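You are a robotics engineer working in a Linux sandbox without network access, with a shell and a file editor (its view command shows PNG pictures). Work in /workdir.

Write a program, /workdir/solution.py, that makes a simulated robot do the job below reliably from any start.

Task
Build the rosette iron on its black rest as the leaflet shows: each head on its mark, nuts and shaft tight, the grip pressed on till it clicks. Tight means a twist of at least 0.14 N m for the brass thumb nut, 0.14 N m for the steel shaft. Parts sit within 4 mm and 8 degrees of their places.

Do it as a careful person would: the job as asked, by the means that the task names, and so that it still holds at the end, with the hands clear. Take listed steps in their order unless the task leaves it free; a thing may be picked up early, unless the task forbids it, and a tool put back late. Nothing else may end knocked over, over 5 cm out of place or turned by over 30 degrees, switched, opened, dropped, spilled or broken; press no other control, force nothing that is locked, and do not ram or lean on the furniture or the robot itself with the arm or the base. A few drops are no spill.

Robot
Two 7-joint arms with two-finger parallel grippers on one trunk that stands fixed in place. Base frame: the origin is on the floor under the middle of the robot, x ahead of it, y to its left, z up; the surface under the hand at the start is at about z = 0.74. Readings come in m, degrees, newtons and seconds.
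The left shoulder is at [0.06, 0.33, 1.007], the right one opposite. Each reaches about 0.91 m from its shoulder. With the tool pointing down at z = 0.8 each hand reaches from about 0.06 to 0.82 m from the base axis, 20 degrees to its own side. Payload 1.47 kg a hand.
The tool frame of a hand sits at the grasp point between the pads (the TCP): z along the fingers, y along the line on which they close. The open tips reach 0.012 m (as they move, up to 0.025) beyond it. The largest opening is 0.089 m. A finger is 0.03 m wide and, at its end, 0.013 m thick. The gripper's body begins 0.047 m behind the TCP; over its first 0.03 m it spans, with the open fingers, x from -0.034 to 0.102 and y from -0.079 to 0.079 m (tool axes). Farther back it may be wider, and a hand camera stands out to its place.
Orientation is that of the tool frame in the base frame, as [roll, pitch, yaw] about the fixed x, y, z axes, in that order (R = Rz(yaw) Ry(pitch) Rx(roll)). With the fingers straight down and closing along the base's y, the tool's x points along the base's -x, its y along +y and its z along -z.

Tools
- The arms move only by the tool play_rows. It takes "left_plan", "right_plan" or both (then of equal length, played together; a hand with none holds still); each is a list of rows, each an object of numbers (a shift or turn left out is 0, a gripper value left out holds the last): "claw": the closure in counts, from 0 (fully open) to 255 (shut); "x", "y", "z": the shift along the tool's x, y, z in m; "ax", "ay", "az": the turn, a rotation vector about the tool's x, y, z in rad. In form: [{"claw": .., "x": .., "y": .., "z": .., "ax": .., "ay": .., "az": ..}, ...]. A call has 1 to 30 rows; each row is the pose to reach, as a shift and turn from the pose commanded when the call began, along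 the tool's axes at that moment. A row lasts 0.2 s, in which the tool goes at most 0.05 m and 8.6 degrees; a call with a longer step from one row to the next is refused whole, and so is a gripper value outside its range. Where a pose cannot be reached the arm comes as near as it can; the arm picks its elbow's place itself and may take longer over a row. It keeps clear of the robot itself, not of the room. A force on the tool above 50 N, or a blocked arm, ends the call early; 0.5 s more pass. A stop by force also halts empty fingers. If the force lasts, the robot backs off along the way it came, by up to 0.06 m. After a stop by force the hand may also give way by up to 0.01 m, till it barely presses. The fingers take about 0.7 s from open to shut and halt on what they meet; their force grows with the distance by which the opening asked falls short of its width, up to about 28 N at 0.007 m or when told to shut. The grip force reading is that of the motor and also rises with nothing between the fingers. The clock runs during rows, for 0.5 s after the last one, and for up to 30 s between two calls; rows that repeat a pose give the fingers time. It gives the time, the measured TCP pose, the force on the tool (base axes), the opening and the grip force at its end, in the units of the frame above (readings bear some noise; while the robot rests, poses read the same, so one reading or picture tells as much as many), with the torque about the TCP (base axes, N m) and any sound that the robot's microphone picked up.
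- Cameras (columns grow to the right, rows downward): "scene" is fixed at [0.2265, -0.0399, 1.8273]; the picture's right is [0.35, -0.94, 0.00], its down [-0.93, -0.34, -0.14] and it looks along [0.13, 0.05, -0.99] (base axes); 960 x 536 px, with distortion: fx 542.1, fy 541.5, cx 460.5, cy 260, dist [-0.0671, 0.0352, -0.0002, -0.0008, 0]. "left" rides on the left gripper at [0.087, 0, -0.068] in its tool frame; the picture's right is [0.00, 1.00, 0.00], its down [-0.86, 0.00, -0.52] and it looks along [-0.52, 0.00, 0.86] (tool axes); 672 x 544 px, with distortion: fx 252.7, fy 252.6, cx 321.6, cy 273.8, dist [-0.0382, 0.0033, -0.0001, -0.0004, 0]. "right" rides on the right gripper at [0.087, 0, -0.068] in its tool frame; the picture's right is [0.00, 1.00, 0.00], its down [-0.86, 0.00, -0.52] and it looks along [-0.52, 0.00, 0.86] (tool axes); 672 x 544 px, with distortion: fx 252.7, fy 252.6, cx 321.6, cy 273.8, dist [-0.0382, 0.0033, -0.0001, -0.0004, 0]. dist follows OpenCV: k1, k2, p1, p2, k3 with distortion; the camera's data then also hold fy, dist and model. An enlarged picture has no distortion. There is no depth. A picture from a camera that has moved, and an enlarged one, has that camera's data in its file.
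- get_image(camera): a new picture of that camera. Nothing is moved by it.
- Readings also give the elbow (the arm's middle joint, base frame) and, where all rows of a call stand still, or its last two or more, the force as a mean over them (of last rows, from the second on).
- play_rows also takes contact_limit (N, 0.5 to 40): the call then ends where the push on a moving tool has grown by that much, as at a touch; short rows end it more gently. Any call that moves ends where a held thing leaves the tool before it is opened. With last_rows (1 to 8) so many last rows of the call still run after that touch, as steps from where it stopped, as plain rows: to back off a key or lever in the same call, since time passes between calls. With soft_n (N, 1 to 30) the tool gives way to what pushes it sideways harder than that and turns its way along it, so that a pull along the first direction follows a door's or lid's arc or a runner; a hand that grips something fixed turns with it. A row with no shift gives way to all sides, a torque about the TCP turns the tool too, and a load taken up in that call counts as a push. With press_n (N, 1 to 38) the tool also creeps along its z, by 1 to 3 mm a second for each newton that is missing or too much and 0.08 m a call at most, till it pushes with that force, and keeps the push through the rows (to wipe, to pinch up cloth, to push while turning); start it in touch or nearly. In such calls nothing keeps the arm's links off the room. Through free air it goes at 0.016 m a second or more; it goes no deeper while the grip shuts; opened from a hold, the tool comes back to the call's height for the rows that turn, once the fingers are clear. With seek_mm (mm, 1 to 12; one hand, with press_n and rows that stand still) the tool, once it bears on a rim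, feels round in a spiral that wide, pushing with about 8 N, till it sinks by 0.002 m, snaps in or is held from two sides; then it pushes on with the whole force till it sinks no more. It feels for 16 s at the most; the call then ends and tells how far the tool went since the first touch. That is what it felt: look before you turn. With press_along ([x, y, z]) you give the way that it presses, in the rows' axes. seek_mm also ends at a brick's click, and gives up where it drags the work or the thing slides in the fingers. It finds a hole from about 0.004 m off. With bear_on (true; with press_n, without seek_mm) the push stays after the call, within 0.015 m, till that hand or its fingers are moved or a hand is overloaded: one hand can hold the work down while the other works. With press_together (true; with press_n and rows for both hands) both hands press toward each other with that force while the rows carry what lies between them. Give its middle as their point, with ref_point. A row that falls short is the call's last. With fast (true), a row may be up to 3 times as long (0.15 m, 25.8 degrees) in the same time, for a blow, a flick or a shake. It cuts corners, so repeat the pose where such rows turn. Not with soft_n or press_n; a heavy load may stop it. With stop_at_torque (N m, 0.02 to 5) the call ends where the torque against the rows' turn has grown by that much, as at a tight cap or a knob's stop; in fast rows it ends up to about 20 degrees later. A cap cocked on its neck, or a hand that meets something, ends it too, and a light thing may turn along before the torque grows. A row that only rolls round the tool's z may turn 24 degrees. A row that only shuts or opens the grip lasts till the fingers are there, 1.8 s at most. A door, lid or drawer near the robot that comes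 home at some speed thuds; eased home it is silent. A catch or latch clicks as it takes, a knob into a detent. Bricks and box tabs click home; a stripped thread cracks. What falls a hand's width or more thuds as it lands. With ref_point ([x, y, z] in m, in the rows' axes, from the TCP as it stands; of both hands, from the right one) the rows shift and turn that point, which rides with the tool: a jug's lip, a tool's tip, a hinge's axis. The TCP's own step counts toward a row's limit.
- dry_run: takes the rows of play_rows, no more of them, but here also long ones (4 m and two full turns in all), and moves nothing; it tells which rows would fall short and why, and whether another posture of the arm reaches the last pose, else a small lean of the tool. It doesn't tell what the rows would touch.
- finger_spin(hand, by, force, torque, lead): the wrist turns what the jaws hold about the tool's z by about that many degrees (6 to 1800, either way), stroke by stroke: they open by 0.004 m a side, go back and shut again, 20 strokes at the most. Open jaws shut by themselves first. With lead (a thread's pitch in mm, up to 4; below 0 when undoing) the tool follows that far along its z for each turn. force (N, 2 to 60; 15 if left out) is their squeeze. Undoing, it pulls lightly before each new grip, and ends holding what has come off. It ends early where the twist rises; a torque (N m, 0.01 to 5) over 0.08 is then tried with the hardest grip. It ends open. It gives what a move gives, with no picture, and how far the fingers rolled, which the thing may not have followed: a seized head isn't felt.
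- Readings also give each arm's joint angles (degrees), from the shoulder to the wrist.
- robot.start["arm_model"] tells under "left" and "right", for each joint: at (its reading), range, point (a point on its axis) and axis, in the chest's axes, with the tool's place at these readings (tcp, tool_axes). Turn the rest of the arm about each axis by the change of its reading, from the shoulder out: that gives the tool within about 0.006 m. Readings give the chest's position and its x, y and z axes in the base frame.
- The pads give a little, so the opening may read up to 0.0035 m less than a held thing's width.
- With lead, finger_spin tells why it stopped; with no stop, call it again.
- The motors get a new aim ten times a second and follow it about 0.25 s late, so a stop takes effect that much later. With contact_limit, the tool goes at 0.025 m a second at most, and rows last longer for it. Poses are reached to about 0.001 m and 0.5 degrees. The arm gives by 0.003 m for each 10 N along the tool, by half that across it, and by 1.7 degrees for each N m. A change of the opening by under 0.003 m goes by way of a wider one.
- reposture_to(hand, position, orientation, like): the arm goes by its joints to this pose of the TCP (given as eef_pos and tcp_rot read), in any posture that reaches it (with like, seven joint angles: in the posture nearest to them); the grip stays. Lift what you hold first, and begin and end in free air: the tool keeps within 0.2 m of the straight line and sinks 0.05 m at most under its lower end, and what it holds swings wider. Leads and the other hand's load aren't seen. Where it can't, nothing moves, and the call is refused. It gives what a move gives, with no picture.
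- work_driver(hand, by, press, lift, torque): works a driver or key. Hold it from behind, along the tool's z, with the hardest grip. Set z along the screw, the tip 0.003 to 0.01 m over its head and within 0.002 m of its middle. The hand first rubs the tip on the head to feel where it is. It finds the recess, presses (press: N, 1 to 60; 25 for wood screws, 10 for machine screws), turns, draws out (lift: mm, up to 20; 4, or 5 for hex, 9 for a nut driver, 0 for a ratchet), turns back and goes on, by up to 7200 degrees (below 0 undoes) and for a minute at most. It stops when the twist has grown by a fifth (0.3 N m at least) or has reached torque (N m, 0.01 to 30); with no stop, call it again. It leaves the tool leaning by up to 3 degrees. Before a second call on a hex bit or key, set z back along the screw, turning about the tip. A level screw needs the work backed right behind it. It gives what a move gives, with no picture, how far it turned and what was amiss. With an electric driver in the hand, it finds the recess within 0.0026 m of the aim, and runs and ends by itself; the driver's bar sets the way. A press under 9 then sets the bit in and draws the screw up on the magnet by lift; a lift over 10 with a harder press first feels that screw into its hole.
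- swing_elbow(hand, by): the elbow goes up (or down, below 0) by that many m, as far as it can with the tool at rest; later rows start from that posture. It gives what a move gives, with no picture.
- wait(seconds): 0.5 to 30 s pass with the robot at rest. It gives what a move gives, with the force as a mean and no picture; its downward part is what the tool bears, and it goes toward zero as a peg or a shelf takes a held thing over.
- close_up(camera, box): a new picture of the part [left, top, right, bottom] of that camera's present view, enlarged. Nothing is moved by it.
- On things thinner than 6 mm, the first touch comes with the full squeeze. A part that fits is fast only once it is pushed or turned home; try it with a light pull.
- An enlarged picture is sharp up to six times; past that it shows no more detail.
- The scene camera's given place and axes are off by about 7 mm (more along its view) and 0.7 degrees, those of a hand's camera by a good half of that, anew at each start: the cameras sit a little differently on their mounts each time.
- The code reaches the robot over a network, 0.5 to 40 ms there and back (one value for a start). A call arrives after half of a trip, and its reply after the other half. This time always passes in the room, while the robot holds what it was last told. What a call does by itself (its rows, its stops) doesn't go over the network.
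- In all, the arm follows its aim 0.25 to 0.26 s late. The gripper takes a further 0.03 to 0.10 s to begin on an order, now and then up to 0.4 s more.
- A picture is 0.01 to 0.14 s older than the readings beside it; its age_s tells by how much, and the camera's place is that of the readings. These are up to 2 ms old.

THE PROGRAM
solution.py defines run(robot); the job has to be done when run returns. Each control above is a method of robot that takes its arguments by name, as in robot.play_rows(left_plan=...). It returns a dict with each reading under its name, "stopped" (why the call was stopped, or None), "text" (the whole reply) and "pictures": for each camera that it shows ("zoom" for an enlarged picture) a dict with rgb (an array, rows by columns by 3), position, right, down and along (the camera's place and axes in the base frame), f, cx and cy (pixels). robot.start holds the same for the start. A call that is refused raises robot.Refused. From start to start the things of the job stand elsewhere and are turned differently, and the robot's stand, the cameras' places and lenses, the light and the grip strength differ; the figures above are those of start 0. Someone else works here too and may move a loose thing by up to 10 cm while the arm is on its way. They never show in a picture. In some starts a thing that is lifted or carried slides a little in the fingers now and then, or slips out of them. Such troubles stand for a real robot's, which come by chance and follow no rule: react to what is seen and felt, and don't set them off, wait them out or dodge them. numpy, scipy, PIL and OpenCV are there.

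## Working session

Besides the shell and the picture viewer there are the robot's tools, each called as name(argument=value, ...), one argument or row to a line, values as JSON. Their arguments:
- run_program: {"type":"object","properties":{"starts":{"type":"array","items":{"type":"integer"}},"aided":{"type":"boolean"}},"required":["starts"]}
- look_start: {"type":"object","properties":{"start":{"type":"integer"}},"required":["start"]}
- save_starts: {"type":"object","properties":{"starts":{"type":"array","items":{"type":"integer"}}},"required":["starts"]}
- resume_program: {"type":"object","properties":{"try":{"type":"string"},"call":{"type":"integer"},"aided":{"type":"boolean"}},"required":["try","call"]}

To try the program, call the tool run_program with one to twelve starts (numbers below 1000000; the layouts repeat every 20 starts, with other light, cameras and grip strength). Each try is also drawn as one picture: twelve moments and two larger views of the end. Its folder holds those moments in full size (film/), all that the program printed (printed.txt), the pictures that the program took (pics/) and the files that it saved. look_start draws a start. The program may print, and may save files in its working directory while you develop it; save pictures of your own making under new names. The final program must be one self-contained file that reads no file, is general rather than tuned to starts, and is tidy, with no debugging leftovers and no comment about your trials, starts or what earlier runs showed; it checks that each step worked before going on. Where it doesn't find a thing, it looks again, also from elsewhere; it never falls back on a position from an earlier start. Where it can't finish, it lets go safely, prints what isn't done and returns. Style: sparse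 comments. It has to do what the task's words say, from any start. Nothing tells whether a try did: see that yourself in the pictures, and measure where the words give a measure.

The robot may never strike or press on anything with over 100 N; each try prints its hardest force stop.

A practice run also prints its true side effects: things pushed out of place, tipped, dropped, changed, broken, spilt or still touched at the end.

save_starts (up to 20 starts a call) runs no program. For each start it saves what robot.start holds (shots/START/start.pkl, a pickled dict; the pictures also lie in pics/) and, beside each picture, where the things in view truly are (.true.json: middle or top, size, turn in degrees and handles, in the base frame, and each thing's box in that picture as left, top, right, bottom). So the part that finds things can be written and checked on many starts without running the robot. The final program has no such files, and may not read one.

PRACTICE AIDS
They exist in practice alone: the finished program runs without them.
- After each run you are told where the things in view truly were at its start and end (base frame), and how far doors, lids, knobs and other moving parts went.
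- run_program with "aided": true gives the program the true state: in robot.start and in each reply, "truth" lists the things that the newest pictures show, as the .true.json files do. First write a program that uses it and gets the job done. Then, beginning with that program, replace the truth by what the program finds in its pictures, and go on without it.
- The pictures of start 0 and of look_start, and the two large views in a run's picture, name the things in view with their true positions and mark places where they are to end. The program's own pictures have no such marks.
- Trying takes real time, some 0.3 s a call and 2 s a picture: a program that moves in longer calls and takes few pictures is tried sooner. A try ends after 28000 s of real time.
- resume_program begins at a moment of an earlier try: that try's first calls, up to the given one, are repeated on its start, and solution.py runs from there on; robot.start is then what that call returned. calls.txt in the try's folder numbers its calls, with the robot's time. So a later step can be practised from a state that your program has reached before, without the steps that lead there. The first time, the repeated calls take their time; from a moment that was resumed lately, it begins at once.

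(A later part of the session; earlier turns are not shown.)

```bash
cd /workdir && ls runs runs/013_start29 && sed -n '/STEP the nut/,$p' runs/013_start29/trace.txt | cut -c1-420 | head -120
```

```text
runs:
002_start2
003_start2
004_start2
005_start2
006_start2
007_start2
008_start2
009_start2
010_start20
010_start23
010_start25
010_start29
010_start38
010_start39
011_start38
012_start22
013_start21
013_start22
013_start23
013_start26
013_start29
013_start33
013_start34
013_start39

runs/013_start29:
calls.txt
film
film.png
pics
printed.txt
solution.py
trace.txt
views.pkl
[135 236] STEP the nut on the flower head
[136 239]      l play_rows 7  [383.6 -35.4 952.4] [179.8, -0.1, 74.7] F [-1.2, 0.3, -0.5] Mz 0.01 gap 0.0323 q [38, 4, 11, 114, -1, 61, 124] 
[137 239]   look left look_over f 500.7
[137 239]   stock nut 0.390 0.004 2.94, nut 0.721 -0.153 3.02, shaft 0.636 -0.142 1.21, nut 0.734 -0.243 2.99, nut 0.490 -0.323 2.63, guard 0.390 -0.235 1.76, grip 0.633 0.177 1.45
[138 242]      l play_rows 8  [387.9   5.9 813.7] [177.5, 4.8, 44.5] F [-0.5, -0.1, 0.6] Mz 0.01 gap 0.036 q [33, 11, 10, 132, 5, 35, 83] 
[139 242]   look left pick f 1505.0
[139 242]   measure nut [390.1   4.5 738.2] yaw -0.4 tilt 0.0 score 0.38 ERR [-0.9  0.5 -1.8] tyaw -0.0 ttilt 0
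[140 250]      l play_rows 16  [388.5   5.9 872.7] [178.5, -2.1, -68.5] F [-0.1, -0.6, 1.5] Mz 0.01 gap 0.0366 q [28, 5, 16, 128, 1, 46, -25] 
[141 254]      l play_rows 16  [389.2   2.8 813.8] [-179.9, 0.0, -165.4] F [-0.1, -0.9, 0.4] Mz 0.03 gap 0.036 q [24, 14, 21, 129, -8, 38, -115] 
[142 257]      l play_rows 12 {'contact_limit': 4} [389.    6.6 765.6] [-179.9, 0.0, -165.4] F [0.0, -0.1, 0.9] Mz -0.04 gap 0.036 q [25, 20, 19, 130, -12, 31, -112] 
[143 258]      l play_rows 1  [389.4   6.3 765.8] [-179.9, 0.0, -165.4] F [0.4, 0.6, -0.5] Mz 0.0 gap 0.0204 q [25, 20, 19, 130, -12, 31, -112] 
[144 261]      l play_rows 10  [535.2 132.  874.6] [179.9, -0.2, -134.9] F [1.2, -0.4, -1.0] Mz -0.04 gap 0.0204 q [11, 15, 12, 114, -4, 51, -110] 
[145 261]   look left present f 866.2
[145 261]   prior [-0.2  0.  27.6] yaw -165.0 tilt 180.0
[145 261]   hold nut [-1.9  0.8 27.8] yaw -165.0 tilt 178.9 score 0.31 ERR [ 1.6  2.5 -2.3] tyaw -0.0 ttilt 0
[145 261]   locate flower [540.3 131.6 748.7] yaw 0.6 tilt 0.0 score 0.34 ERR [-0.7  0.6 -0.3] tyaw -0.6 ttilt 0
[145 261]   insert at [540.3 131.6 798.7] yaw 30.0 tilt 0.0
[146 263]      l play_rows 3  [536.9 129.4 845.8] [179.8, 1.0, -135.0] F [-0.1, 0.2, 0.1] Mz -0.01 gap 0.0204 q [15, 18, 8, 116, -5, 47, -108] 
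[147 264]      l play_rows 11 {'contact_limit': 3} [538.  128.8 840.5] [179.7, 1.0, -135.0] F [0.3, -0.6, 0.3] Mz 0.01 gap 0.0204 q [15, 18, 8, 116, -5, 46, -108] stopped in row 4 (left hand): TOUCH got
[148 265]      l play_rows 2  [540.3 128.9 845.5] [179.7, 1.0, -135.0] F [-0.4, 0.1, -0.6] Mz 0.01 gap 0.0204 q [15, 18, 8, 115, -5, 47, -108] 
[149 266]      l play_rows 11 {'contact_limit': 3} [541.2 128.4 840.7] [179.7, 1.0, -135.0] F [-0.3, 0.9, 0.6] Mz -0.02 gap 0.0204 q [15, 19, 8, 115, -5, 46, -108] stopped in row 5 (left hand): TOUCH got
[150 267]      l play_rows 2  [540.3 129.3 846.1] [179.8, 1.0, -135.0] F [-0.3, -0.5, -0.4] Mz 0.0 gap 0.0204 q [15, 18, 8, 115, -5, 47, -109] 
[151 270]      l play_rows 11 {'contact_limit': 3} [538.9 129.8 830.8] [179.8, 1.2, -135.0] F [2.0, 2.0, 0.1] Mz -0.03 gap 0.0204 q [15, 19, 8, 116, -6, 45, -108] stopped in row 10 (left hand): TOUCH got
[151 270]   inserted off [0.1 0.7 4.3] yaw 0.0 tilt 0.1
[152 271]      l play_rows 1  [538.  128.8 830.8] [179.8, 1.2, -135.0] F [-0.3, -0.4, 0.3] Mz 0.01 gap 0.0286 q [15, 19, 8, 116, -6, 45, -108] 
[153 272]      l play_rows 2  [539.8 130.9 829.4] [179.8, 0.2, -135.0] F [0.3, 0.1, -0.6] Mz -0.03 gap 0.0286 q [14, 20, 9, 116, -4, 45, -109] 
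[154 272]   look left peek f 755.0
[154 272] PEEK variant 0 start [('flowehea', [0.539, 0.13, 0.782], 91.0, 0), ('steelcro', [0.499, 0.091, 0.81], 0.0, 0), ('thumbnut', [0.539, 0.13, 0.811], 45.0, 0), ('ironres', [0.5, 0.09, 0.746], -90.0, 0)]
[155 274]      l play_rows 10  [541.5 132.  830.3] [-179.9, 0.2, 97.8] F [1.2, 0.7, 0.8] Mz -0.03 gap 0.0286 q [47, 22, -26, 115, 14, 46, 110] 
[156 276]      l play_rows 2  [541.4 131.7 830.1] [-179.9, 0.2, 97.5] F [-0.3, -0.2, 0.0] Mz -0.02 gap 0.0286 q [47, 22, -26, 115, 14, 46, 110] 
[157 279]      l play_rows 11 {'stop_at_torque': 0.08, 'press_n': 3} [539.9 130.5 828.7] [179.8, -0.2, -142.4] F [-1.3, 1.1, 3.0] Mz 0.03 gap 0.0213 q [9, 20, 14, 115, -7, 45, -115] 
[158 280]      l play_rows 1  [540.9 131.3 827.6] [179.8, -0.2, -142.5] F [0.1, -0.1, 0.2] Mz 0.03 gap 0.0292 q [9, 21, 14, 115, -7, 45, -115] 
[159 280]   look left peek f 749.4
[159 280] PEEK 0 [('flowehea', [0.54, 0.131, 0.782], 89.0, 0), ('steelcro', [0.499, 0.091, 0.81], 0.0, 0), ('thumbnut', [0.54, 0.131, 0.81], 165.0, 0), ('ironres', [0.5, 0.09, 0.746], -90.0, 0)]
[160 283]      l play_rows 11  [541.3 130.2 828.9] [-180.0, 0.2, 98.0] F [0.5, -0.7, 0.2] Mz -0.01 gap 0.0292 q [44, 22, -23, 115, 12, 45, 112] 
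[161 284]      l play_rows 2  [541.3 130.8 828.4] [-179.9, 0.1, 97.6] F [0.6, 1.2, 0.2] Mz -0.01 gap 0.0292 q [44, 22, -23, 115, 12, 45, 112] 
[162 288]      l play_rows 11 {'stop_at_torque': 0.08, 'press_n': 3} [540.6 131.  827.3] [-179.9, -0.3, -142.7] F [-2.1, -0.6, 2.6] Mz 0.01 gap 0.0203 q [7, 21, 17, 116, -8, 45, -115] 
[163 289]      l play_rows 1  [540.8 131.4 825.7] [-180.0, 0.2, -142.7] F [0.5, -0.5, 1.4] Mz 0.01 gap 0.0286 q [7, 21, 16, 116, -8, 44, -114] 
[164 289]   look left peek f 747.9
[164 289] PEEK 1 [('flowehea', [0.54, 0.131, 0.782], 89.0, 0), ('steelcro', [0.499, 0.091, 0.81], 0.0, 0), ('thumbnut', [0.54, 0.131, 0.81], -74.0, 0), ('ironres', [0.5, 0.09, 0.746], -90.0, 0)]
[165 292]      l play_rows 10  [541.4 131.2 826.9] [179.8, -0.1, 97.6] F [0.4, -0.5, 0.4] Mz 0.0 gap 0.0286 q [40, 21, -19, 116, 9, 45, 114] 
[166 292]      l play_rows 2  [541.6 131.4 825.5] [179.9, 0.0, 97.4] F [0.2, -0.2, 0.0] Mz 0.04 gap 0.0286 q [40, 21, -19, 116, 10, 44, 113] 
[167 296]      l play_rows 11 {'stop_at_torque': 0.08, 'press_n': 3} [540.3 130.6 824.2] [180.0, -0.2, -142.6] F [-2.7, 0.0, 3.2] Mz -0.01 gap 0.0207 q [3, 22, 21, 116, -10, 45, -113] 
[168 297]      l play_rows 1  [541.3 131.3 823.1] [180.0, -0.2, -142.7] F [0.0, -0.3, -0.2] Mz 0.0 gap 0.0288 q [3, 22, 21, 116, -11, 45, -113] 
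[169 297]   look left peek f 736.3
[169 297] PEEK 2 [('flowehea', [0.541, 0.131, 0.782], 89.0, 0), ('steelcro', [0.5, 0.091, 0.81], -1.0, 0), ('thumbnut', [0.541, 0.131, 0.809], 45.0, 0), ('ironres', [0.5, 0.09, 0.746], -90.0, 0)]
[170 300]      l play_rows 11  [541.1 131.7 823.8] [-179.8, 0.0, 97.8] F [-0.7, 1.8, 1.3] Mz -0.01 gap 0.0288 q [37, 21, -16, 115, 8, 45, 114] 
[171 301]      l play_rows 2  [541.1 131.5 823.8] [-179.8, -0.1, 97.4] F [0.0, 0.3, 0.1] Mz 0.01 gap 0.0288 q [37, 21, -16, 115, 8, 45, 114] 
[172 304]      l play_rows 11 {'stop_at_torque': 0.08, 'press_n': 3} [541.3 130.2 824.2] [179.9, 0.2, 26.2] F [-0.1, -0.3, 0.1] Mz -0.03 gap 0.0211 q [26, 20, -4, 116, 2, 44, 47] stopped in row 5 (left hand): the torque grew by the amount asked; the commanded pose is now the measured one
[173 304]   look left peek f 783.2
[173 304] PEEK 3 snug [('flowehea', [0.541, 0.13, 0.782], 86.0, 0), ('steelcro', [0.5, 0.091, 0.81], 0.0, 0), ('thumbnut', [0.541, 0.13, 0.809], -26.0, 0), ('ironres', [0.5, 0.09, 0.746], -90.0, 0)]
[174 305]      l play_rows 1  [541.3 130.2 824.2] [179.9, 0.2, 26.2] F [-0.1, -0.5, 0.5] Mz 0.0 gap 0.0288 q [26, 20, -4, 116, 2, 44, 47] 
[175 306]      l play_rows 2  [539.8 131.8 825.3] [179.9, 0.2, 26.3] F [-0.8, 0.4, -0.1] Mz 0.0 gap 0.0288 q [26, 20, -4, 116, 2, 44, 47] 
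[176 311]      l play_rows 21 {'stop_at_torque': 0.12, 'press_n': 3} [540.1 131.1 824.5] [179.8, 0.2, -53.6] F [-2.4, -1.9, 4.3] Mz 0.04 gap 0.0211 q [14, 20, 9, 116, -4, 44, -28] 
[177 311]   look left peek f 749.4
[177 311] PEEK 3 tight 0.12 [('flowehea', [0.54, 0.131, 0.782], 83.0, 1), ('steelcro', [0.499, 0.091, 0.81], 1.0, 0), ('thumbnut', [0.54, 0.131, 0.809], -105.0, 1), ('ironres', [0.5, 0.09, 0.746], -90.0, 0)]
[178 313]      l play_rows 1  [540.1 131.1 824.6] [179.8, 0.2, -53.6] F [-0.1, 0.3, -1.2] Mz 0.01 gap 0.0288 q [14, 20, 9, 116, -4, 44, -28] 
[179 314]      l play_rows 2  [540.4 132.4 823.9] [179.8, 0.2, -53.6] F [-0.2, 0.5, 1.8] Mz -0.02 gap 0.0295 q [14, 20, 9, 116, -4, 44, -28] 
[180 322]      l play_rows 21 {'stop_at_torque': 0.2, 'press_n': 3} [540.2 131.2 824.1] [-179.9, -0.1, -133.8] F [-1.0, -2.3, 4.8] Mz 0.06 gap 0.0213 q [2, 22, 22, 116, -11, 44, -104] 
[181 322]   look left peek f 737.1
[181 322] PEEK 3 tight 0.2 [('flowehea', [0.54, 0.131, 0.782], 78.0, 0), ('steelcro', [0.499, 0.093, 0.81], 0.0, 0), ('thumbnut', [0.54, 0.131, 0.808], 176.0, 0), ('ironres', [0.5, 0.09, 0.746], -90.0, 0)]
[182 323]      l play_rows 1  [540.1 131.3 823.9] [180.0, -0.1, -133.7] F [0.0, 0.0, -0.8] Mz -0.02 gap 0.0288 q [2, 22, 22, 116, -11, 45, -104] 
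[183 323]   look left peek f 737.1
[183 323] PEEK 3 [('flowehea', [0.54, 0.131, 0.782], 78.0, 0), ('steelcro', [0.499, 0.093, 0.81], 0.0, 0), ('thumbnut', [0.54, 0.131, 0.808], 176.0, 0), ('ironres', [0.5, 0.09, 0.746], -90.0, 0)]
[184 326]      l play_rows 10  [539.7 132.8 823.8] [-179.9, 0.0, 97.7] F [0.4, 0.8, 0.4] Mz 0.0 gap 0.0289 q [35, 21, -14, 116, 7, 44, 115] 
[185 327]      l play_rows 2  [538.6 131.9 823.7] [-179.9, 0.0, 97.7] F [0.3, 0.0, 0.6] Mz 0.0 gap 0.0289 q [36, 20, -14, 116, 7, 44, 115] 
[186 329]      l play_rows 11 {'stop_at_torque': 0.08, 'press_n': 3} [540.2 131.4 824.2] [179.9, -0.1, 91.2] F [-0.6, 0.5, 1.3] Mz 0.02 gap 0.021 q [34, 21, -13, 116, 6, 44, 109] stopped in row 3 (left hand): the torque grew by the amount asked; the commanded pose is now the measured one
[187 329]   look left peek f 917.8
[187 329] PEEK 4 snug [('flowehea', [0.54, 0.13, 0.782], 77.0, 0), ('steelcro', [0.499, 0.091, 0.81], -2.0, 0), ('thumbnut', [0.54, 0.13, 0.808], 168.0, 0), ('ironres', [0.5, 0.09, 0.746], -90.0, 0)]
[188 330]      l play_rows 1  [540.2 131.2 824.1] [-180.0, -0.1, 91.1] F [0.6, -0.4, 0.5] Mz 0.02 gap 0.0286 q [34, 21, -13, 116, 6, 44, 109] 
[189 331]      l play_rows 2  [540.3 131.4 825.2] [179.9, -0.1, 91.1] F [0.0, 0.5, 0.4] Mz 0.0 gap 0.0286 q [34, 20, -13, 116, 6, 44, 109] 
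[190 336]      l play_rows 21 {'stop_at_torque': 0.12, 'press_n': 3} [540.7 131.  825.2] [179.9, 0.0, 11.1] F [0.2, -3.5, 2.7] Mz 0.01 gap 0.0207 q [22, 20, 0, 116, 0, 44, 34] 
[191 336]   look left peek f 888.6
[191 336] PEEK 4 tight 0.12 [('flowehea', [0.539, 0.13, 0.782], 75.0, 0), ('steelcro', [0.499, 0.091, 0.81], -1.0, 0), ('thumbnut', [0.539, 0.13, 0.808], 88.0, 0), ('ironres', [0.5, 0.09, 0.746], -90.0, 0)]
[192 337]      l play_rows 1  [540.2 132.2 823.8] [179.9, 0.1, 11.0] F [0.3, -0.3, 0.3] Mz 0.01 gap 0.0285 q [22, 20, 0, 116, 0, 44, 33] 
[193 338]      l play_rows 2  [540.3 131.8 823.8] [179.9, 0.0, 11.0] F [0.6, -0.1, 1.4] Mz 0.01 gap 0.0285 q [22, 20, 0, 116, 0, 44, 33] 
[194 346]      l play_rows 21 {'stop_at_torque': 0.2, 'press_n': 3} [540.2 129.8 824.2] [179.8, -0.4, -68.8] F [1.1, -4.2, 3.9] Mz 0.11 gap 0.0204 q [10, 21, 13, 116, -6, 44, -42] 
[195 346]   look left peek f 812.9
[195 346] PEEK 4 tight 0.2 [('flowehea', [0.54, 0.131, 0.782], 72.0, 1), ('steelcro', [0.499, 0.093, 0.81], 0.0, 0), ('thumbnut', [0.54, 0.131, 0.808], 6.0, 1), ('ironres', [0.5, 0.09, 0.746], -90.0, 0)]
[196 347]      l play_rows 1  [540.2 130.  824. ] [179.7, -0.5, -68.8] F [-0.4, -0.3, 0.0] Mz -0.02 gap 0.0283 q [10, 21, 13, 116, -6, 44, -42] 
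[197 347]   look left peek f 809.9
[197 347] PEEK 4 [('flowehea', [0.54, 0.131, 0.782], 72.0, 0), ('steelcro', [0.499, 0.092, 0.81], 0.0, 0), ('thumbnut', [0.54, 0.131, 0.808], 6.0, 0), ('ironres', [0.5, 0.09, 0.746], -90.0, 0)]
[198 349]      l play_rows 7  [539.7 132.7 823.6] [-179.8, 0.0, 97.9] F [-1.6, 3.0, 3.0] Mz -0.14 gap 0.0303 q [34, 21, -13, 116, 7, 44, 116] 
[199 350]      l play_rows 2  [539.9 132.6 823.7] [-179.8, -0.1, 97.7] F [-1.8, 1.6, 1.0] Mz -0.1 gap 0.0303 q [34, 21, -13, 116, 6, 44, 116] 
[200 352]      l play_rows 11 {'stop_at_torque': 0.08, 'press_n': 3} [540.6 132.2 821.5] [-179.8, -0.1, 34.0] F [1.1, 0.4, 0.0] Mz -0.01 gap 0.0 q [25, 20, -3, 116, 1, 44, 56] stopped in row 5 (left hand): the held thing left the tool; the commanded pose is now the measured one
[201 352]   look left peek f 743.9
[201 352] PEEK 5 snug [('steelcro', [0.483, 0.077, 0.816], 7.0, 2), ('ironres', [0.5, 0.09, 0.746], -90.0, 0)]
[202 353]      l play_rows 1  [540.5 132.  821.5] [-179.8, -0.1, 34.0] F [0.7, 0.3, 1.0] Mz 0.02 gap 0.0288 q [25, 20, -3, 116, 1, 44, 56] 
[203 354]      l play_rows 2  [540.4 131.4 825.3] [179.8, -0.2, 34.0] F [1.3, 1.4, -0.5] Mz -0.04 gap 0.0288 q [25, 20, -2, 116, 1, 44, 56] 
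[204 356]      l play_rows 21 {'stop_at_torque': 0.12, 'press_n': 3} [540.2 131.7 819. ] [179.8, -0.2, 31.1] F [0.0, -0.3, 0.1] Mz -0.01 gap 0.0 q [24, 20, -2, 116, 1, 43, 53] stopped in row 4 (left hand): the held thing left the tool; the commanded pose is now the measured one
[205 356]   look left peek f 743.6
[205 356] PEEK 5 tight 0.12 [('steelcro', [0.484, 0.074, 0.816], 8.0, 3), ('ironres', [0.5, 0.09, 0.746], -90.0, 0)]
[206 358]      l play_rows 1  [540.  131.4 820.2] [179.8, -0.2, 31.1] F [-0.2, 0.9, -0.5] Mz -0.01 gap 0.0286 q [24, 20, -2, 116, 1, 43, 53] 
[207 359]      l play_rows 3  [540.7 130.9 826.4] [179.8, -0.2, 31.1] F [0.3, -0.1, -0.4] Mz -0.06 gap 0.0286 q [24, 20, -2, 116, 1, 44, 53] 
[208 362]      l play_rows 21 {'stop_at_torque': 0.2, 'press_n': 3} [541.  130.5 823.6] [179.6, -0.2, 20.2] F [1.7, -0.4, 0.3] Mz 0.1 gap 0.0215 q [23, 20, 0, 116, 0, 43, 42] stopped in row 5 (left hand): the torque grew by the amount asked; the commanded pose is now the measured one
[209 362]   look left peek f 809.9
[209 362] PEEK 5 tight 0.2 [('flowehea', [0.53, 0.125, 0.786], 52.0, 4), ('steelcro', [0.484, 0.095, 0.82], -10.0, 6), ('thumbnut', [0.531, 0.126, 0.812], -14.0, 4), ('ironres', [0.5, 0.09, 0.746], -90.0, 0)]
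[210 364]      l play_rows 1  [540.8 130.6 823.3] [179.6, -0.2, 20.2] F [-0.2, -0.3, -0.2] Mz -0.01 gap 0.0292 q [23, 20, 0, 116, 0, 43, 42] 
[211 365]      l play_rows 4  [541.6 132.1 861.1] [179.6, -0.2, 20.2] F [0.1, -0.8, 0.2] Mz 0.02 gap 0.0292 q [22, 16, 0, 114, 0, 49, 42] 
[212 365]   look left screw_nut f 1266.4
[212 365]   locate flower [540.3 131.6 748.7] yaw 0.6 tilt 0.0 score 0.05 ERR [ 8.3  5.6 -3.3] tyaw 22.4 ttilt 7
[212 365] DONE the nut on the flower head cpu 75
[212 365] STEP the nut on the star head
[213 368]      l play_rows 13  [ 418.3  425.1 1039.9] [179.9, 0.2, 0.0] F [0.5, 0.5, 1.2] Mz -0.02 gap 0.0292 q [6, -22, -18, 126, -7, 76, -9] 
[214 372]      r play_rows 14  [ 489.6 -364.1  945.7] [179.8, 0.0, 90.6] F [0.1, 0.1, -0.2] Mz 0.02 gap 0.0885 q [-13, -6, 8, 127, 1, 58, -96] 
[215 372]   look right look_over f 492.5
[215 372]   stock nut 0.721 -0.153 3.02, shaft 0.636 -0.142 1.21, nut 0.734 -0.243 2.99, nut 0.489 -0.323 2.90, guard 0.390 -0.235 1.54, grip 0.633 0.177 1.45
[216 376]      r play_rows 7  [ 488.5 -328.7  814.8] [179.1, -3.1, 90.8] F [1.2, 0.3, 0.1] Mz 0.0 gap 0.0357 q [-10, 7, 9, 138, 4, 35, -95] 
[217 376]   look right pick f 1505.0
[217 376]   measure nut [ 488.8 -324.2  738.9] yaw 1.0 tilt 0.0 score 0.43 ERR [-0.2 -0.2 -1.1] tyaw -0.0 ttilt 0
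[218 379]      r play_rows 2  [ 489.2 -325.   813.2] [179.8, 0.0, 90.8] F [0.0, 0.0, 0.7] Mz 0.04 gap 0.0357 q [-8, 7, 9, 137, -2, 36, -89] 
[219 382]      r play_rows 13 {'contact_limit': 4} [ 487.5 -325.4  764.8] [179.8, 0.0, 90.8] F [-0.2, 0.2, 0.9] Mz -0.01 gap 0.0357 q [-8, 14, 8, 138, -4, 28, -87] stopped in row 13 (right hand): TOUCH got
[220 384]      r play_rows 5  [ 487.6 -323.4  813.7] [179.8, 0.0, 90.8] F [0.1, -0.1, -0.6] Mz 0.03 gap 0.0357 q [-8, 7, 9, 137, -2, 36, -88] 
[220 384] TROUBLE the fingers met something beside the nut
[221 387]      r play_rows 11  [ 734.9 -282.4  950.1] [-179.8, 0.0, 89.7] F [0.6, 0.5, -0.3] Mz 0.01 gap 0.0357 q [0, 48, 9, 50, -7, 83, -83] 
[222 387]   look right look_over f 492.6
[222 387]   stock nut 0.722 -0.153 2.99, shaft 0.636 -0.142 1.21, nut 0.735 -0.243 2.90, nut 0.489 -0.324 2.90, guard 0.390 -0.235 1.54, grip 0.633 0.177 1.45
[223 391]      r play_rows 7  [ 737.5 -238.7  816. ] [-177.4, 2.9, 90.2] F [0.5, -0.7, 0.3] Mz -0.01 gap 0.0357 q [4, 57, 8, 55, -10, 71, -78] 
[224 391]   look right pick f 1510.0
[224 391]   measure nut [ 735.2 -243.   739.8] yaw 0.1 tilt 0.0 score 0.41 ERR [ 0.2  0.  -0.2] tyaw -0.0 ttilt 0
```

```bash
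cd /workdir && sed -n '/STEP the shaft/,$p' runs/013_start29/trace.txt | grep -v "look left peek\|look right peek" | sed 's/; the commanded pose is now the measured one//; s/play_rows//' | cut -c1-260 | awk 'NR<=45 || NR>=85' | head -120; cat runs/013_start29/printed.txt
```

```text
[427 993] STEP the shaft
[428 997]      r  10  [ 622.1 -103.2  996.6] [-180.0, -0.1, -74.7] F [1.1, -0.3, 0.6] Mz -0.02 gap 0.0129 q [38, 28, -22, 76, 10, 78, 91] 
[429 997]   look right look_over f 489.2
[429 997]   stock shaft 0.636 -0.142 1.28, guard 0.390 -0.235 1.54, grip 0.633 0.177 1.45, nut 0.618 -0.440 3.49
[430 1000]      r  6  [ 637.8 -140.3  882. ] [-180.0, -0.1, -74.7] F [0.0, 0.9, -0.3] Mz -0.03 gap 0.0359 q [34, 33, -21, 88, 12, 61, 85] 
[431 1000]   look right pick f 1025.6
[431 1000]   measure shaft [ 635.4 -142.5  748.8] yaw -0.1 tilt 0.0 score 0.40 ERR [0.3 0.5 0.8] tyaw 0.0 ttilt 0
[432 1002]      r  2  [ 637.2 -141.   884.4] [-180.0, -0.1, -74.7] F [0.3, -0.8, 0.9] Mz 0.02 gap 0.0359 q [34, 32, -21, 89, 12, 61, 85] 
[433 1006]      r  19 {'contact_limit': 4} [ 635.8 -142.9  812.7] [180.0, -0.1, -75.2] F [0.3, 0.0, -1.1] Mz 0.01 gap 0.0359 q [34, 38, -19, 93, 14, 52, 84] 
[434 1008]      r  1  [ 636.  -142.7  812.5] [180.0, -0.1, -75.2] F [-0.1, -0.4, -0.3] Mz 0.03 gap 0.0127 q [34, 38, -19, 93, 14, 52, 84] 
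[435 1011]      r  13  [503.   89.5 905.9] [179.9, -0.1, -45.0] F [-0.7, -0.7, 0.2] Mz -0.03 gap 0.0127 q [51, 30, -9, 86, 5, 64, 85] 
[436 1011]   look right present f 390.2
[436 1011]   prior [-0.5  0.  63.7] yaw -75.1 tilt 179.9
[436 1011]   hold shaft [-0.2  0.3 63.8] yaw -75.2 tilt 179.6 score 0.40 ERR [0.8 1.3 1.2] tyaw 0.0 ttilt 1
[436 1011]   locate cross [499.9  90.8 794.6] yaw 91.0 tilt 0.2 score 0.29 ERR [-0.1  1.8 -2.4] tyaw -1.0 ttilt 1
[436 1011]   insert at [499.9  90.8 812.6] yaw 30.0 tilt 0.0
[437 1012]      r  2  [502.3  89.8 891. ] [-179.5, -0.1, -45.0] F [-0.3, -0.1, -1.6] Mz 0.01 gap 0.0127 q [51, 31, -9, 88, 5, 61, 85] 
[438 1014]      r  9 {'contact_limit': 3} [502.   89.6 890.9] [-179.5, -0.1, -45.0] F [-0.5, 0.6, 0.3] Mz -0.02 gap 0.0127 q [51, 31, -9, 88, 5, 61, 85] stopped in row 3 (right hand): TOUCH got
[439 1014]      r  2  [499.   91.1 891.5] [-179.5, -0.1, -45.0] F [-0.8, 0.0, -0.9] Mz -0.01 gap 0.0127 q [51, 30, -9, 88, 5, 61, 86] 
[440 1015]      r  9 {'contact_limit': 3} [499.2  91.2 891. ] [-179.5, -0.1, -45.0] F [-0.4, 0.4, -0.6] Mz 0.03 gap 0.0127 q [51, 30, -9, 88, 5, 61, 86] stopped in row 2 (right hand): TOUCH got
[441 1016]      r  2  [499.1  91.2 891. ] [-179.5, -0.1, -45.0] F [-0.2, 0.3, 0.5] Mz -0.01 gap 0.0127 q [51, 30, -9, 88, 5, 61, 86] 
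[442 1018]      r  9 {'contact_limit': 3} [499.   91.2 891. ] [-179.5, -0.1, -45.0] F [-0.1, -0.5, 1.2] Mz 0.02 gap 0.0127 q [51, 30, -9, 88, 5, 61, 86] stopped in row 3 (right hand): TOUCH got
[443 1022]      r  3 {'press_n': 8, 'seek_mm': 4} [498.7  87.2 884.1] [-179.0, 0.2, -45.1] F [0.1, -0.1, -0.3] Mz 0.01 gap 0.0127 q [51, 30, -9, 91, 6, 59, 85] the right tool went since the first touch: [-0.0002, -0.004, -0.0069] | stopped in row 3 (right hand
[443 1022]   inserted off [-2.2 -1.9  7.7] yaw 0.0 tilt 0.6
[444 1023]      r  1  [498.6  87.2 884. ] [-179.1, 0.2, -45.1] F [-0.2, 0.6, 0.4] Mz -0.01 gap 0.0207 q [51, 30, -9, 91, 6, 59, 85] 
[445 1024]      r  2  [499.1  91.  883.2] [-179.8, 0.2, -45.1] F [0.1, 0.8, -0.3] Mz 0.02 gap 0.0207 q [51, 31, -9, 89, 6, 60, 86] 
[446 1024] PEEK variant 4 start [('steelcro', [0.499, 0.089, 0.812], 2.0, 1), ('steelsha', [0.499, 0.087, 0.871], -60.0, 1), ('ironres', [0.5, 0.09, 0.746], -90.0, 0)]
[447 1026]      r  9  [499.8  90.5 882. ] [-179.9, 0.1, 164.0] F [0.4, 0.4, -0.1] Mz -0.01 gap 0.0207 q [22, 34, 29, 88, -18, 62, -110] 
[448 1027]      r  2  [499.7  90.3 880.7] [-179.9, 0.1, 163.7] F [-0.3, 0.2, -0.5] Mz -0.02 gap 0.0207 q [22, 34, 28, 88, -18, 62, -109] 
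[449 1031]      r  11 {'stop_at_torque': 0.08, 'press_n': 5} [500.5  90.3 879.9] [179.9, -0.2, -76.1] F [-3.4, -1.9, 5.3] Mz 0.0 gap 0.0123 q [53, 32, -12, 88, 7, 61, 116] 
[450 1032]      r  1  [500.6  90.  879.9] [-180.0, -0.1, -76.2] F [-0.1, 0.2, 0.2] Mz -0.02 gap 0.0209 q [53, 32, -12, 88, 7, 61, 116] 
[451 1032] PEEK 0 [('steelcro', [0.5, 0.09, 0.812], 0.0, 1), ('steelsha', [0.5, 0.088, 0.87], 59.0, 1), ('ironres', [0.5, 0.09, 0.746], -90.0, 0)]
[452 1035]      r  10  [500.5  89.3 876.2] [-179.9, 0.0, 164.0] F [0.9, 0.4, -0.4] Mz 0.0 gap 0.0209 q [20, 35, 31, 88, -20, 62, -108] 
[453 1036]      r  2  [500.3  89.7 876.5] [-179.9, 0.0, 163.7] F [0.2, -1.0, -1.1] Mz 0.0 gap 0.0209 q [20, 35, 31, 88, -20, 62, -108] 
[454 1040]      r  11 {'stop_at_torque': 0.08, 'press_n': 5} [500.3  90.7 875.5] [180.0, 0.2, -76.3] F [-1.9, -2.7, 3.9] Mz 0.02 gap 0.0124 q [52, 32, -10, 89, 6, 60, 116] 
[455 1041]      r  1  [500.3  90.5 875.5] [-180.0, 0.2, -76.4] F [0.0, 0.6, -0.7] Mz 0.01 gap 0.0207 q [52, 32, -10, 89, 6, 60, 116] 
[456 1041] PEEK 1 [('steelcro', [0.5, 0.09, 0.812], 0.0, 1), ('steelsha', [0.5, 0.089, 0.869], 179.0, 1), ('ironres', [0.5, 0.09, 0.746], -90.0, 0)]
[457 1044]      r  10  [500.7  90.9 875.5] [179.8, 0.4, 164.2] F [-1.8, -3.4, 6.6] Mz -0.01 gap 0.0207 q [18, 36, 33, 88, -22, 62, -108] 
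[458 1045]      r  2  [499.9  90.4 875.1] [179.9, 0.4, 164.1] F [-2.6, -1.6, 6.0] Mz -0.03 gap 0.0207 q [18, 36, 33, 89, -21, 62, -108] 
[459 1048]      r  11 {'stop_at_torque': 0.08, 'press_n': 5} [500.7  90.6 873.9] [179.9, 0.3, -76.0] F [-1.2, -1.8, 4.0] Mz 0.01 gap 0.0125 q [50, 32, -9, 89, 6, 60, 116] 
[460 1049]      r  1  [501.1  89.5 873.4] [179.9, 0.1, -76.1] F [-0.7, -2.5, 4.0] Mz 0.02 gap 0.0209 q [50, 32, -9, 89, 6, 60, 116] 
[461 1049] PEEK 2 [('steelcro', [0.501, 0.091, 0.812], -1.0, 1), ('steelsha', [0.501, 0.091, 0.869], 148.0, 1), ('ironres', [0.5, 0.09, 0.746], -90.0, 0)]
[462 1052]      r  10  [500.9  90.9 874.5] [179.9, 0.0, 163.6] F [-1.7, -2.7, 5.7] Mz -0.05 gap 0.0209 q [18, 36, 34, 88, -22, 62, -107] 
[463 1053]      r  2  [500.2  90.5 874.3] [180.0, -0.1, 163.7] F [-0.7, -1.7, 3.8] Mz -0.07 gap 0.0209 q [18, 36, 34, 88, -22, 62, -107] 
[464 1056]      r  11 {'stop_at_torque': 0.08, 'press_n': 5} [500.3  90.9 873.5] [-179.7, 0.2, -75.9] F [-1.8, -0.2, 5.7] Mz 0.06 gap 0.0126 q [50, 32, -8, 89, 5, 59, 117] 
[504 1128]      r  11 {'stop_at_torque': 0.08, 'press_n': 5} [500.3  91.3 871.5] [179.9, 0.1, -76.2] F [-1.7, 1.2, 4.0] Mz 0.04 gap 0.0127 q [49, 32, -6, 89, 4, 59, 117] 
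[505 1129]      r  1  [500.3  91.2 871.6] [179.9, 0.0, -76.3] F [-0.3, 0.3, -0.3] Mz 0.04 gap 0.0208 q [49, 32, -7, 89, 4, 59, 118] 
[506 1129] PEEK 11 [('steelcro', [0.501, 0.091, 0.81], 0.0, 0), ('steelsha', [0.501, 0.091, 0.867], 135.0, 0), ('ironres', [0.5, 0.09, 0.746], -90.0, 0)]
[507 1132]      r  10  [501.2  91.  872.2] [179.7, 0.1, 164.0] F [0.6, 0.5, 5.3] Mz -0.05 gap 0.0208 q [16, 37, 36, 88, -24, 62, -106] 
[508 1133]      r  2  [500.5  90.  872.6] [179.9, 0.0, 163.8] F [-0.6, 0.2, 1.7] Mz 0.0 gap 0.0208 q [16, 37, 36, 88, -24, 62, -106] 
[509 1137]      r  11 {'stop_at_torque': 0.08, 'press_n': 5} [500.6  91.  871.7] [179.7, 0.0, -76.3] F [0.8, 2.0, 5.0] Mz 0.02 gap 0.0128 q [49, 32, -6, 89, 4, 60, 117] 
[510 1138]      r  1  [500.7  90.9 871.7] [179.5, 0.0, -76.3] F [1.4, 0.5, 1.4] Mz 0.0 gap 0.0209 q [49, 32, -6, 88, 4, 60, 117] 
[511 1138] PEEK 12 [('steelcro', [0.5, 0.09, 0.81], -1.0, 0), ('steelsha', [0.5, 0.09, 0.867], 134.0, 0), ('ironres', [0.5, 0.09, 0.746], -90.0, 0)]
[512 1141]      r  10  [500.5  90.1 872.4] [-179.9, 0.1, 164.0] F [0.9, 0.2, 2.3] Mz -0.02 gap 0.0209 q [16, 37, 36, 88, -24, 62, -106] 
[513 1142]      r  2  [500.5  88.5 872.4] [-179.7, 0.0, 163.7] F [0.0, 0.0, 0.7] Mz -0.01 gap 0.0209 q [16, 37, 36, 88, -24, 63, -106] 
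[514 1146]      r  11 {'stop_at_torque': 0.08, 'press_n': 5} [500.4  90.7 872.4] [179.9, 0.1, -76.4] F [-1.5, 2.0, 4.5] Mz 0.02 gap 0.0128 q [49, 32, -6, 89, 4, 59, 118] 
[515 1147]      r  1  [500.4  90.7 872.4] [179.9, 0.1, -76.5] F [0.4, 0.3, 0.3] Mz 0.0 gap 0.0208 q [49, 32, -6, 89, 4, 59, 118] 
[516 1147] PEEK 13 [('steelcro', [0.501, 0.09, 0.81], -1.0, 0), ('steelsha', [0.501, 0.09, 0.867], 133.0, 0), ('ironres', [0.5, 0.09, 0.746], -90.0, 0)]
[517 1149]      r  6  [500.6  89.7 960.5] [179.9, 0.1, -76.5] F [-0.2, 0.2, 0.4] Mz 0.03 gap 0.0208 q [48, 28, -7, 81, 3, 72, 118] 
[518 1149]   look right screw_shaft f 1220.3
[518 1149]   locate shaft [500.4  92.7 812.8] yaw -0.0 tilt 0.3 score 0.39 ERR [-0.7  2.9 -3.2] tyaw 0.0 ttilt 0
[518 1149] DONE the shaft cpu 124
[518 1149] STEP the guard
[519 1152]      r  12  [ 351.7 -225.2  952.6] [179.7, 0.2, -14.7] F [0.5, -0.1, 0.4] Mz -0.01 gap 0.0208 q [39, -32, -17, 148, -10, 64, 43] 
[520 1152]   look right look_over f 495.8
[520 1152]   stock guard 0.390 -0.235 1.42, grip 0.633 0.177 1.45, nut 0.618 -0.440 3.49
[521 1155]      r  7  [ 376.8 -234.4  814.8] [-176.6, -12.8, -15.0] F [0.5, -0.6, 0.0] Mz -0.02 gap 0.076 q [29, -16, -15, 166, -25, 18, 52] 
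[522 1155]   look right pick f 1092.2
[522 1155]   measure guard [ 390.2 -234.5  746.5] yaw 0.1 tilt 14.1 score 0.50 ERR [ 0.   0.5 -0.7] tyaw -0.0 ttilt 14
[523 1156]      r  2  [ 373.8 -235.4  815. ] [-176.4, -13.4, -15.1] F [-0.3, 0.3, -0.4] Mz 0.03 gap 0.076 q [28, -16, -14, 167, -26, 17, 53] 
[524 1160]      r  13 {'contact_limit': 4} [ 384.4 -235.2  766.2] [-176.5, -13.4, -15.5] F [0.0, -0.3, -0.2] Mz -0.01 gap 0.076 q [21, -1, -11, 164, -41, 4, 66] 
[525 1161]      r  1  [ 385.6 -235.   768.2] [-176.1, -13.7, -15.6] F [0.2, -0.8, 8.9] Mz 0.02 gap 0.0531 q [20, -1, -11, 164, -41, 4, 65] 
[526 1165]      r  16  [501.8  95.8 990.1] [179.9, -0.3, 14.7] F [0.1, -0.4, 0.8] Mz -0.04 gap 0.0531 q [47, 28, -4, 75, 2, 76, 28] 
[527 1165]   look right present f 707.0
[527 1165]   prior [-1.   0.  22.2] yaw -15.2 tilt 179.9
[527 1165]   hold guard [-1.4  0.2 22.3] yaw -15.2 tilt 179.4 score 0.48 ERR [ 0.4  1.  -0.3] tyaw 0.0 ttilt 0
[527 1165]   locate shaft [499.6  90.2 812.9] yaw 0.1 tilt 0.3 score 0.37 ERR [-1.6  0.1 -3.1] tyaw -0.0 ttilt 0
[527 1165]   insert at [499.2  90.  868.4] yaw 30.0 tilt 0.0
[528 1166]      r  4  [500.6  89.8 938.8] [-179.9, -0.5, 14.7] F [-0.4, -0.3, 0.4] Mz -0.01 gap 0.0531 q [47, 28, -4, 84, 2, 68, 28] 
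[529 1172]      r  27 {'contact_limit': 3} [501.   89.2 886.6] [-179.9, -0.6, 14.7] F [0.2, -0.1, -0.1] Mz 0.01 gap 0.0531 q [46, 30, -4, 89, 2, 60, 28] 
[529 1172]   inserted off [ 0.  -1.4 -4.1] yaw -0.1 tilt 0.1
[530 1173]      r  1  [501.   89.1 886.5] [-179.9, -0.6, 14.7] F [-0.4, 0.3, 0.2] Mz 0.0 gap 0.0676 q [46, 30, -4, 89, 2, 60, 28] 
[531 1174]      r  4  [500.3  88.3 920.8] [-179.9, -0.6, 14.7] F [0.8, 0.1, -0.4] Mz -0.01 gap 0.0676 q [46, 28, -3, 86, 2, 65, 28] 
[531 1174] DONE the guard cpu 126
[531 1174] STEP the grip
[532 1178]      r  16  [ 422.8 -394.3 1039.9] [-180.0, 0.2, 0.0] F [-0.1, -0.3, 0.8] Mz -0.01 gap 0.0676 q [23, -24, -27, 126, -11, 77, 0] 
[533 1180]      l reposture_to 0  [ 419.6  427.6 1040.4] [180.0, -0.1, 0.2] F [-0.1, -0.1, 0.0] Mz 0.02 gap 0.029 q [-13, -21, -2, 126, -1, 75, -14] 
[534 1181]      l  2  [ 419.5  427.7 1040.7] [180.0, -0.2, 0.2] F [-0.1, -0.1, -0.2] Mz 0.0 gap 0.029 q [-13, -21, -2, 126, -1, 75, -14] 
[535 1184]      l  10  [598.4 198.9 988.2] [179.9, 0.0, -29.9] F [0.0, 0.5, 0.4] Mz 0.0 gap 0.029 q [3, 16, 12, 94, -4, 71, -14] 
[536 1184]   look left look_over f 497.3
[536 1184]   stock grip 0.633 0.177 1.31, nut 0.618 -0.440 3.49
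[537 1186]      l  7  [632.8 178.3 859.9] [179.9, 0.0, -29.9] F [-0.4, -0.1, 0.3] Mz 0.02 gap 0.0486 q [4, 30, 14, 95, -8, 56, -10] 
[538 1186]   look left pick f 1067.0
[538 1186]   measure grip [632.9 176.9 740.7] yaw -0.0 tilt 0.0 score 0.37 ERR [-0.1  0.9  0.7] tyaw 0.0 ttilt 0
[539 1188]      l  2  [633.  178.2 857.9] [179.9, 0.0, -29.9] F [0.4, 0.4, -0.7] Mz 0.02 gap 0.0486 q [4, 30, 14, 95, -8, 56, -10] 
[540 1191]      l  14 {'contact_limit': 4} [631.9 176.9 804. ] [179.9, 0.0, -29.9] F [0.1, 0.3, 0.2] Mz 0.02 gap 0.0486 q [4, 35, 12, 97, -9, 49, -9] 
[541 1192]      l  1  [631.8 177.  803.8] [179.9, 0.0, -29.9] F [-1.0, 0.0, 0.2] Mz -0.05 gap 0.0259 q [4, 35, 12, 97, -9, 49, -9] 
[542 1195]      l  12  [ 504.8   93.8 1011.4] [179.8, 0.1, -45.0] F [-0.5, 0.4, -0.3] Mz 0.01 gap 0.0259 q [8, 6, 21, 103, -2, 72, -16] 
[543 1195]   look left present f 536.0
[543 1195]   prior [ 1.   0.  63.1] yaw -29.9 tilt 180.0
[543 1195]   hold grip [ 2.3  0.7 63.2] yaw -29.9 tilt 178.9 score 0.36 ERR [-0.7  0.1 -0. ] tyaw -0.0 ttilt 0
[543 1195]   insert at [499.2  90.  878.4] yaw -15.0 tilt 0.0
[544 1196]      l  3  [500.3  93.  982.3] [179.7, 1.1, -45.0] F [0.2, -0.8, 0.6] Mz -0.02 gap 0.0259 q [9, 6, 21, 107, -2, 68, -15] 
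[545 1197]      l  22 {'contact_limit': 3} [499.8  91.8 982. ] [179.7, 1.1, -45.0] F [0.3, 0.7, -0.7] Mz 0.0 gap 0.0259 q [9, 7, 21, 107, -2, 68, -15] stopped in row 3 (left hand): TOUCH got
[546 1198]      l  2  [498.2  90.4 981. ] [179.7, 1.1, -45.0] F [-0.1, 0.0, 0.2] Mz 0.01 gap 0.0259 q [9, 6, 21, 107, -2, 68, -14] 
[547 1200]      l  22 {'contact_limit': 3} [498.7  90.5 978.4] [179.9, 0.8, -45.0] F [0.5, 0.3, -0.3] Mz 0.0 gap 0.0259 q [9, 6, 21, 108, -3, 67, -14] stopped in row 4 (left hand): TOUCH got
[548 1201]      l  2  [498.2  92.2 982.7] [179.9, 0.8, -45.0] F [1.0, -0.3, -1.0] Mz -0.01 gap 0.0259 q [9, 6, 21, 108, -2, 68, -15] 
[549 1205]      l  22 {'contact_limit': 3} [497.7  90.8 949.3] [-179.9, 0.7, -45.0] F [2.1, -0.4, -0.8] Mz 0.04 gap 0.0259 q [9, 7, 21, 112, -3, 62, -14] stopped in row 19 (left hand): TOUCH got
[549 1205]   inserted off [-0.6 -0.9  7.7] yaw -0.1 tilt 0.5
[550 1207]      l  8 {'press_n': 10} [498.6  90.9 939. ] [179.9, 0.7, -45.0] F [-1.6, 2.3, 10.9] Mz -0.02 gap 0.0259 q [9, 8, 21, 112, -3, 61, -14] heard: snap
[551 1209]      l  8 {'press_n': 18} [498.7  90.8 939. ] [179.9, 0.7, -45.0] F [-5.6, 4.5, 17.8] Mz 0.0 gap 0.0259 q [9, 8, 21, 112, -3, 61, -14] 
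[552 1211]      l  8 {'press_n': 26} [499.7  89.8 930.2] [-180.0, 0.3, -45.0] F [-3.3, 2.7, 23.2] Mz -0.01 gap 0.0257 q [9, 9, 21, 113, -4, 59, -14] 
[553 1213]      l  8 {'press_n': 36} [500.4  89.3 912. ] [179.9, 0.3, -45.1] F [-6.3, 4.1, 36.4] Mz 0.0 gap 0.0251 q [9, 10, 20, 114, -4, 56, -13] 
[554 1215]      l  1  [500.6  89.3 912.4] [179.8, 0.2, -45.1] F [-1.8, 1.7, 2.7] Mz -0.05 gap 0.0385 q [9, 10, 20, 115, -4, 56, -13] 
[555 1216]      l  5  [496.9  89.8 961.8] [179.8, 1.2, -45.1] F [0.2, -0.2, -0.3] Mz 0.01 gap 0.0385 q [9, 7, 21, 110, -3, 65, -14] 
[555 1216] TROUBLE the left arm did not get through: it fell short
[556 1219]      l  11  [ 419.8  430.  1035.8] [180.0, 0.0, -0.1] F [0.1, 0.1, -0.6] Mz -0.03 gap 0.0385 q [-12, -20, -3, 126, -1, 74, -15] 
[557 1220]      r reposture_to 0  [ 420.3 -392.1 1040.3] [-180.0, 0.2, 0.1] F [-0.2, -0.7, 0.3] Mz -0.01 gap 0.0676 q [-9, -22, -1, 126, 0, 76, -10] 
[558 1221]      r  2  [ 420.2 -392.2 1040.5] [-180.0, 0.1, 0.1] F [0.0, -0.5, -0.7] Mz -0.02 gap 0.0676 q [-9, -22, -1, 126, 0, 76, -10] 
[559 1224]      r  13  [ 456.6   28.1 1031.1] [-179.9, 0.0, -80.0] F [-0.1, -0.7, 0.3] Mz -0.01 gap 0.0676 q [8, 14, 39, 93, -9, 77, 128] 
the nut on the star head: the fingers met something beside the nut
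the nut on the star head: the nut did not go home
the nut on the star head: the right arm did not get through: it fell short
the grip: the left arm did not get through: it fell short
the grip: the grip was not found
the grip: the grip was not found
the grip: the grip was not found
the grip: the grip was not found
the grip: the grip was not found
1619 FAILED the grip
Not done: the grip
t 1622.9 calls 845 cpu 168
```

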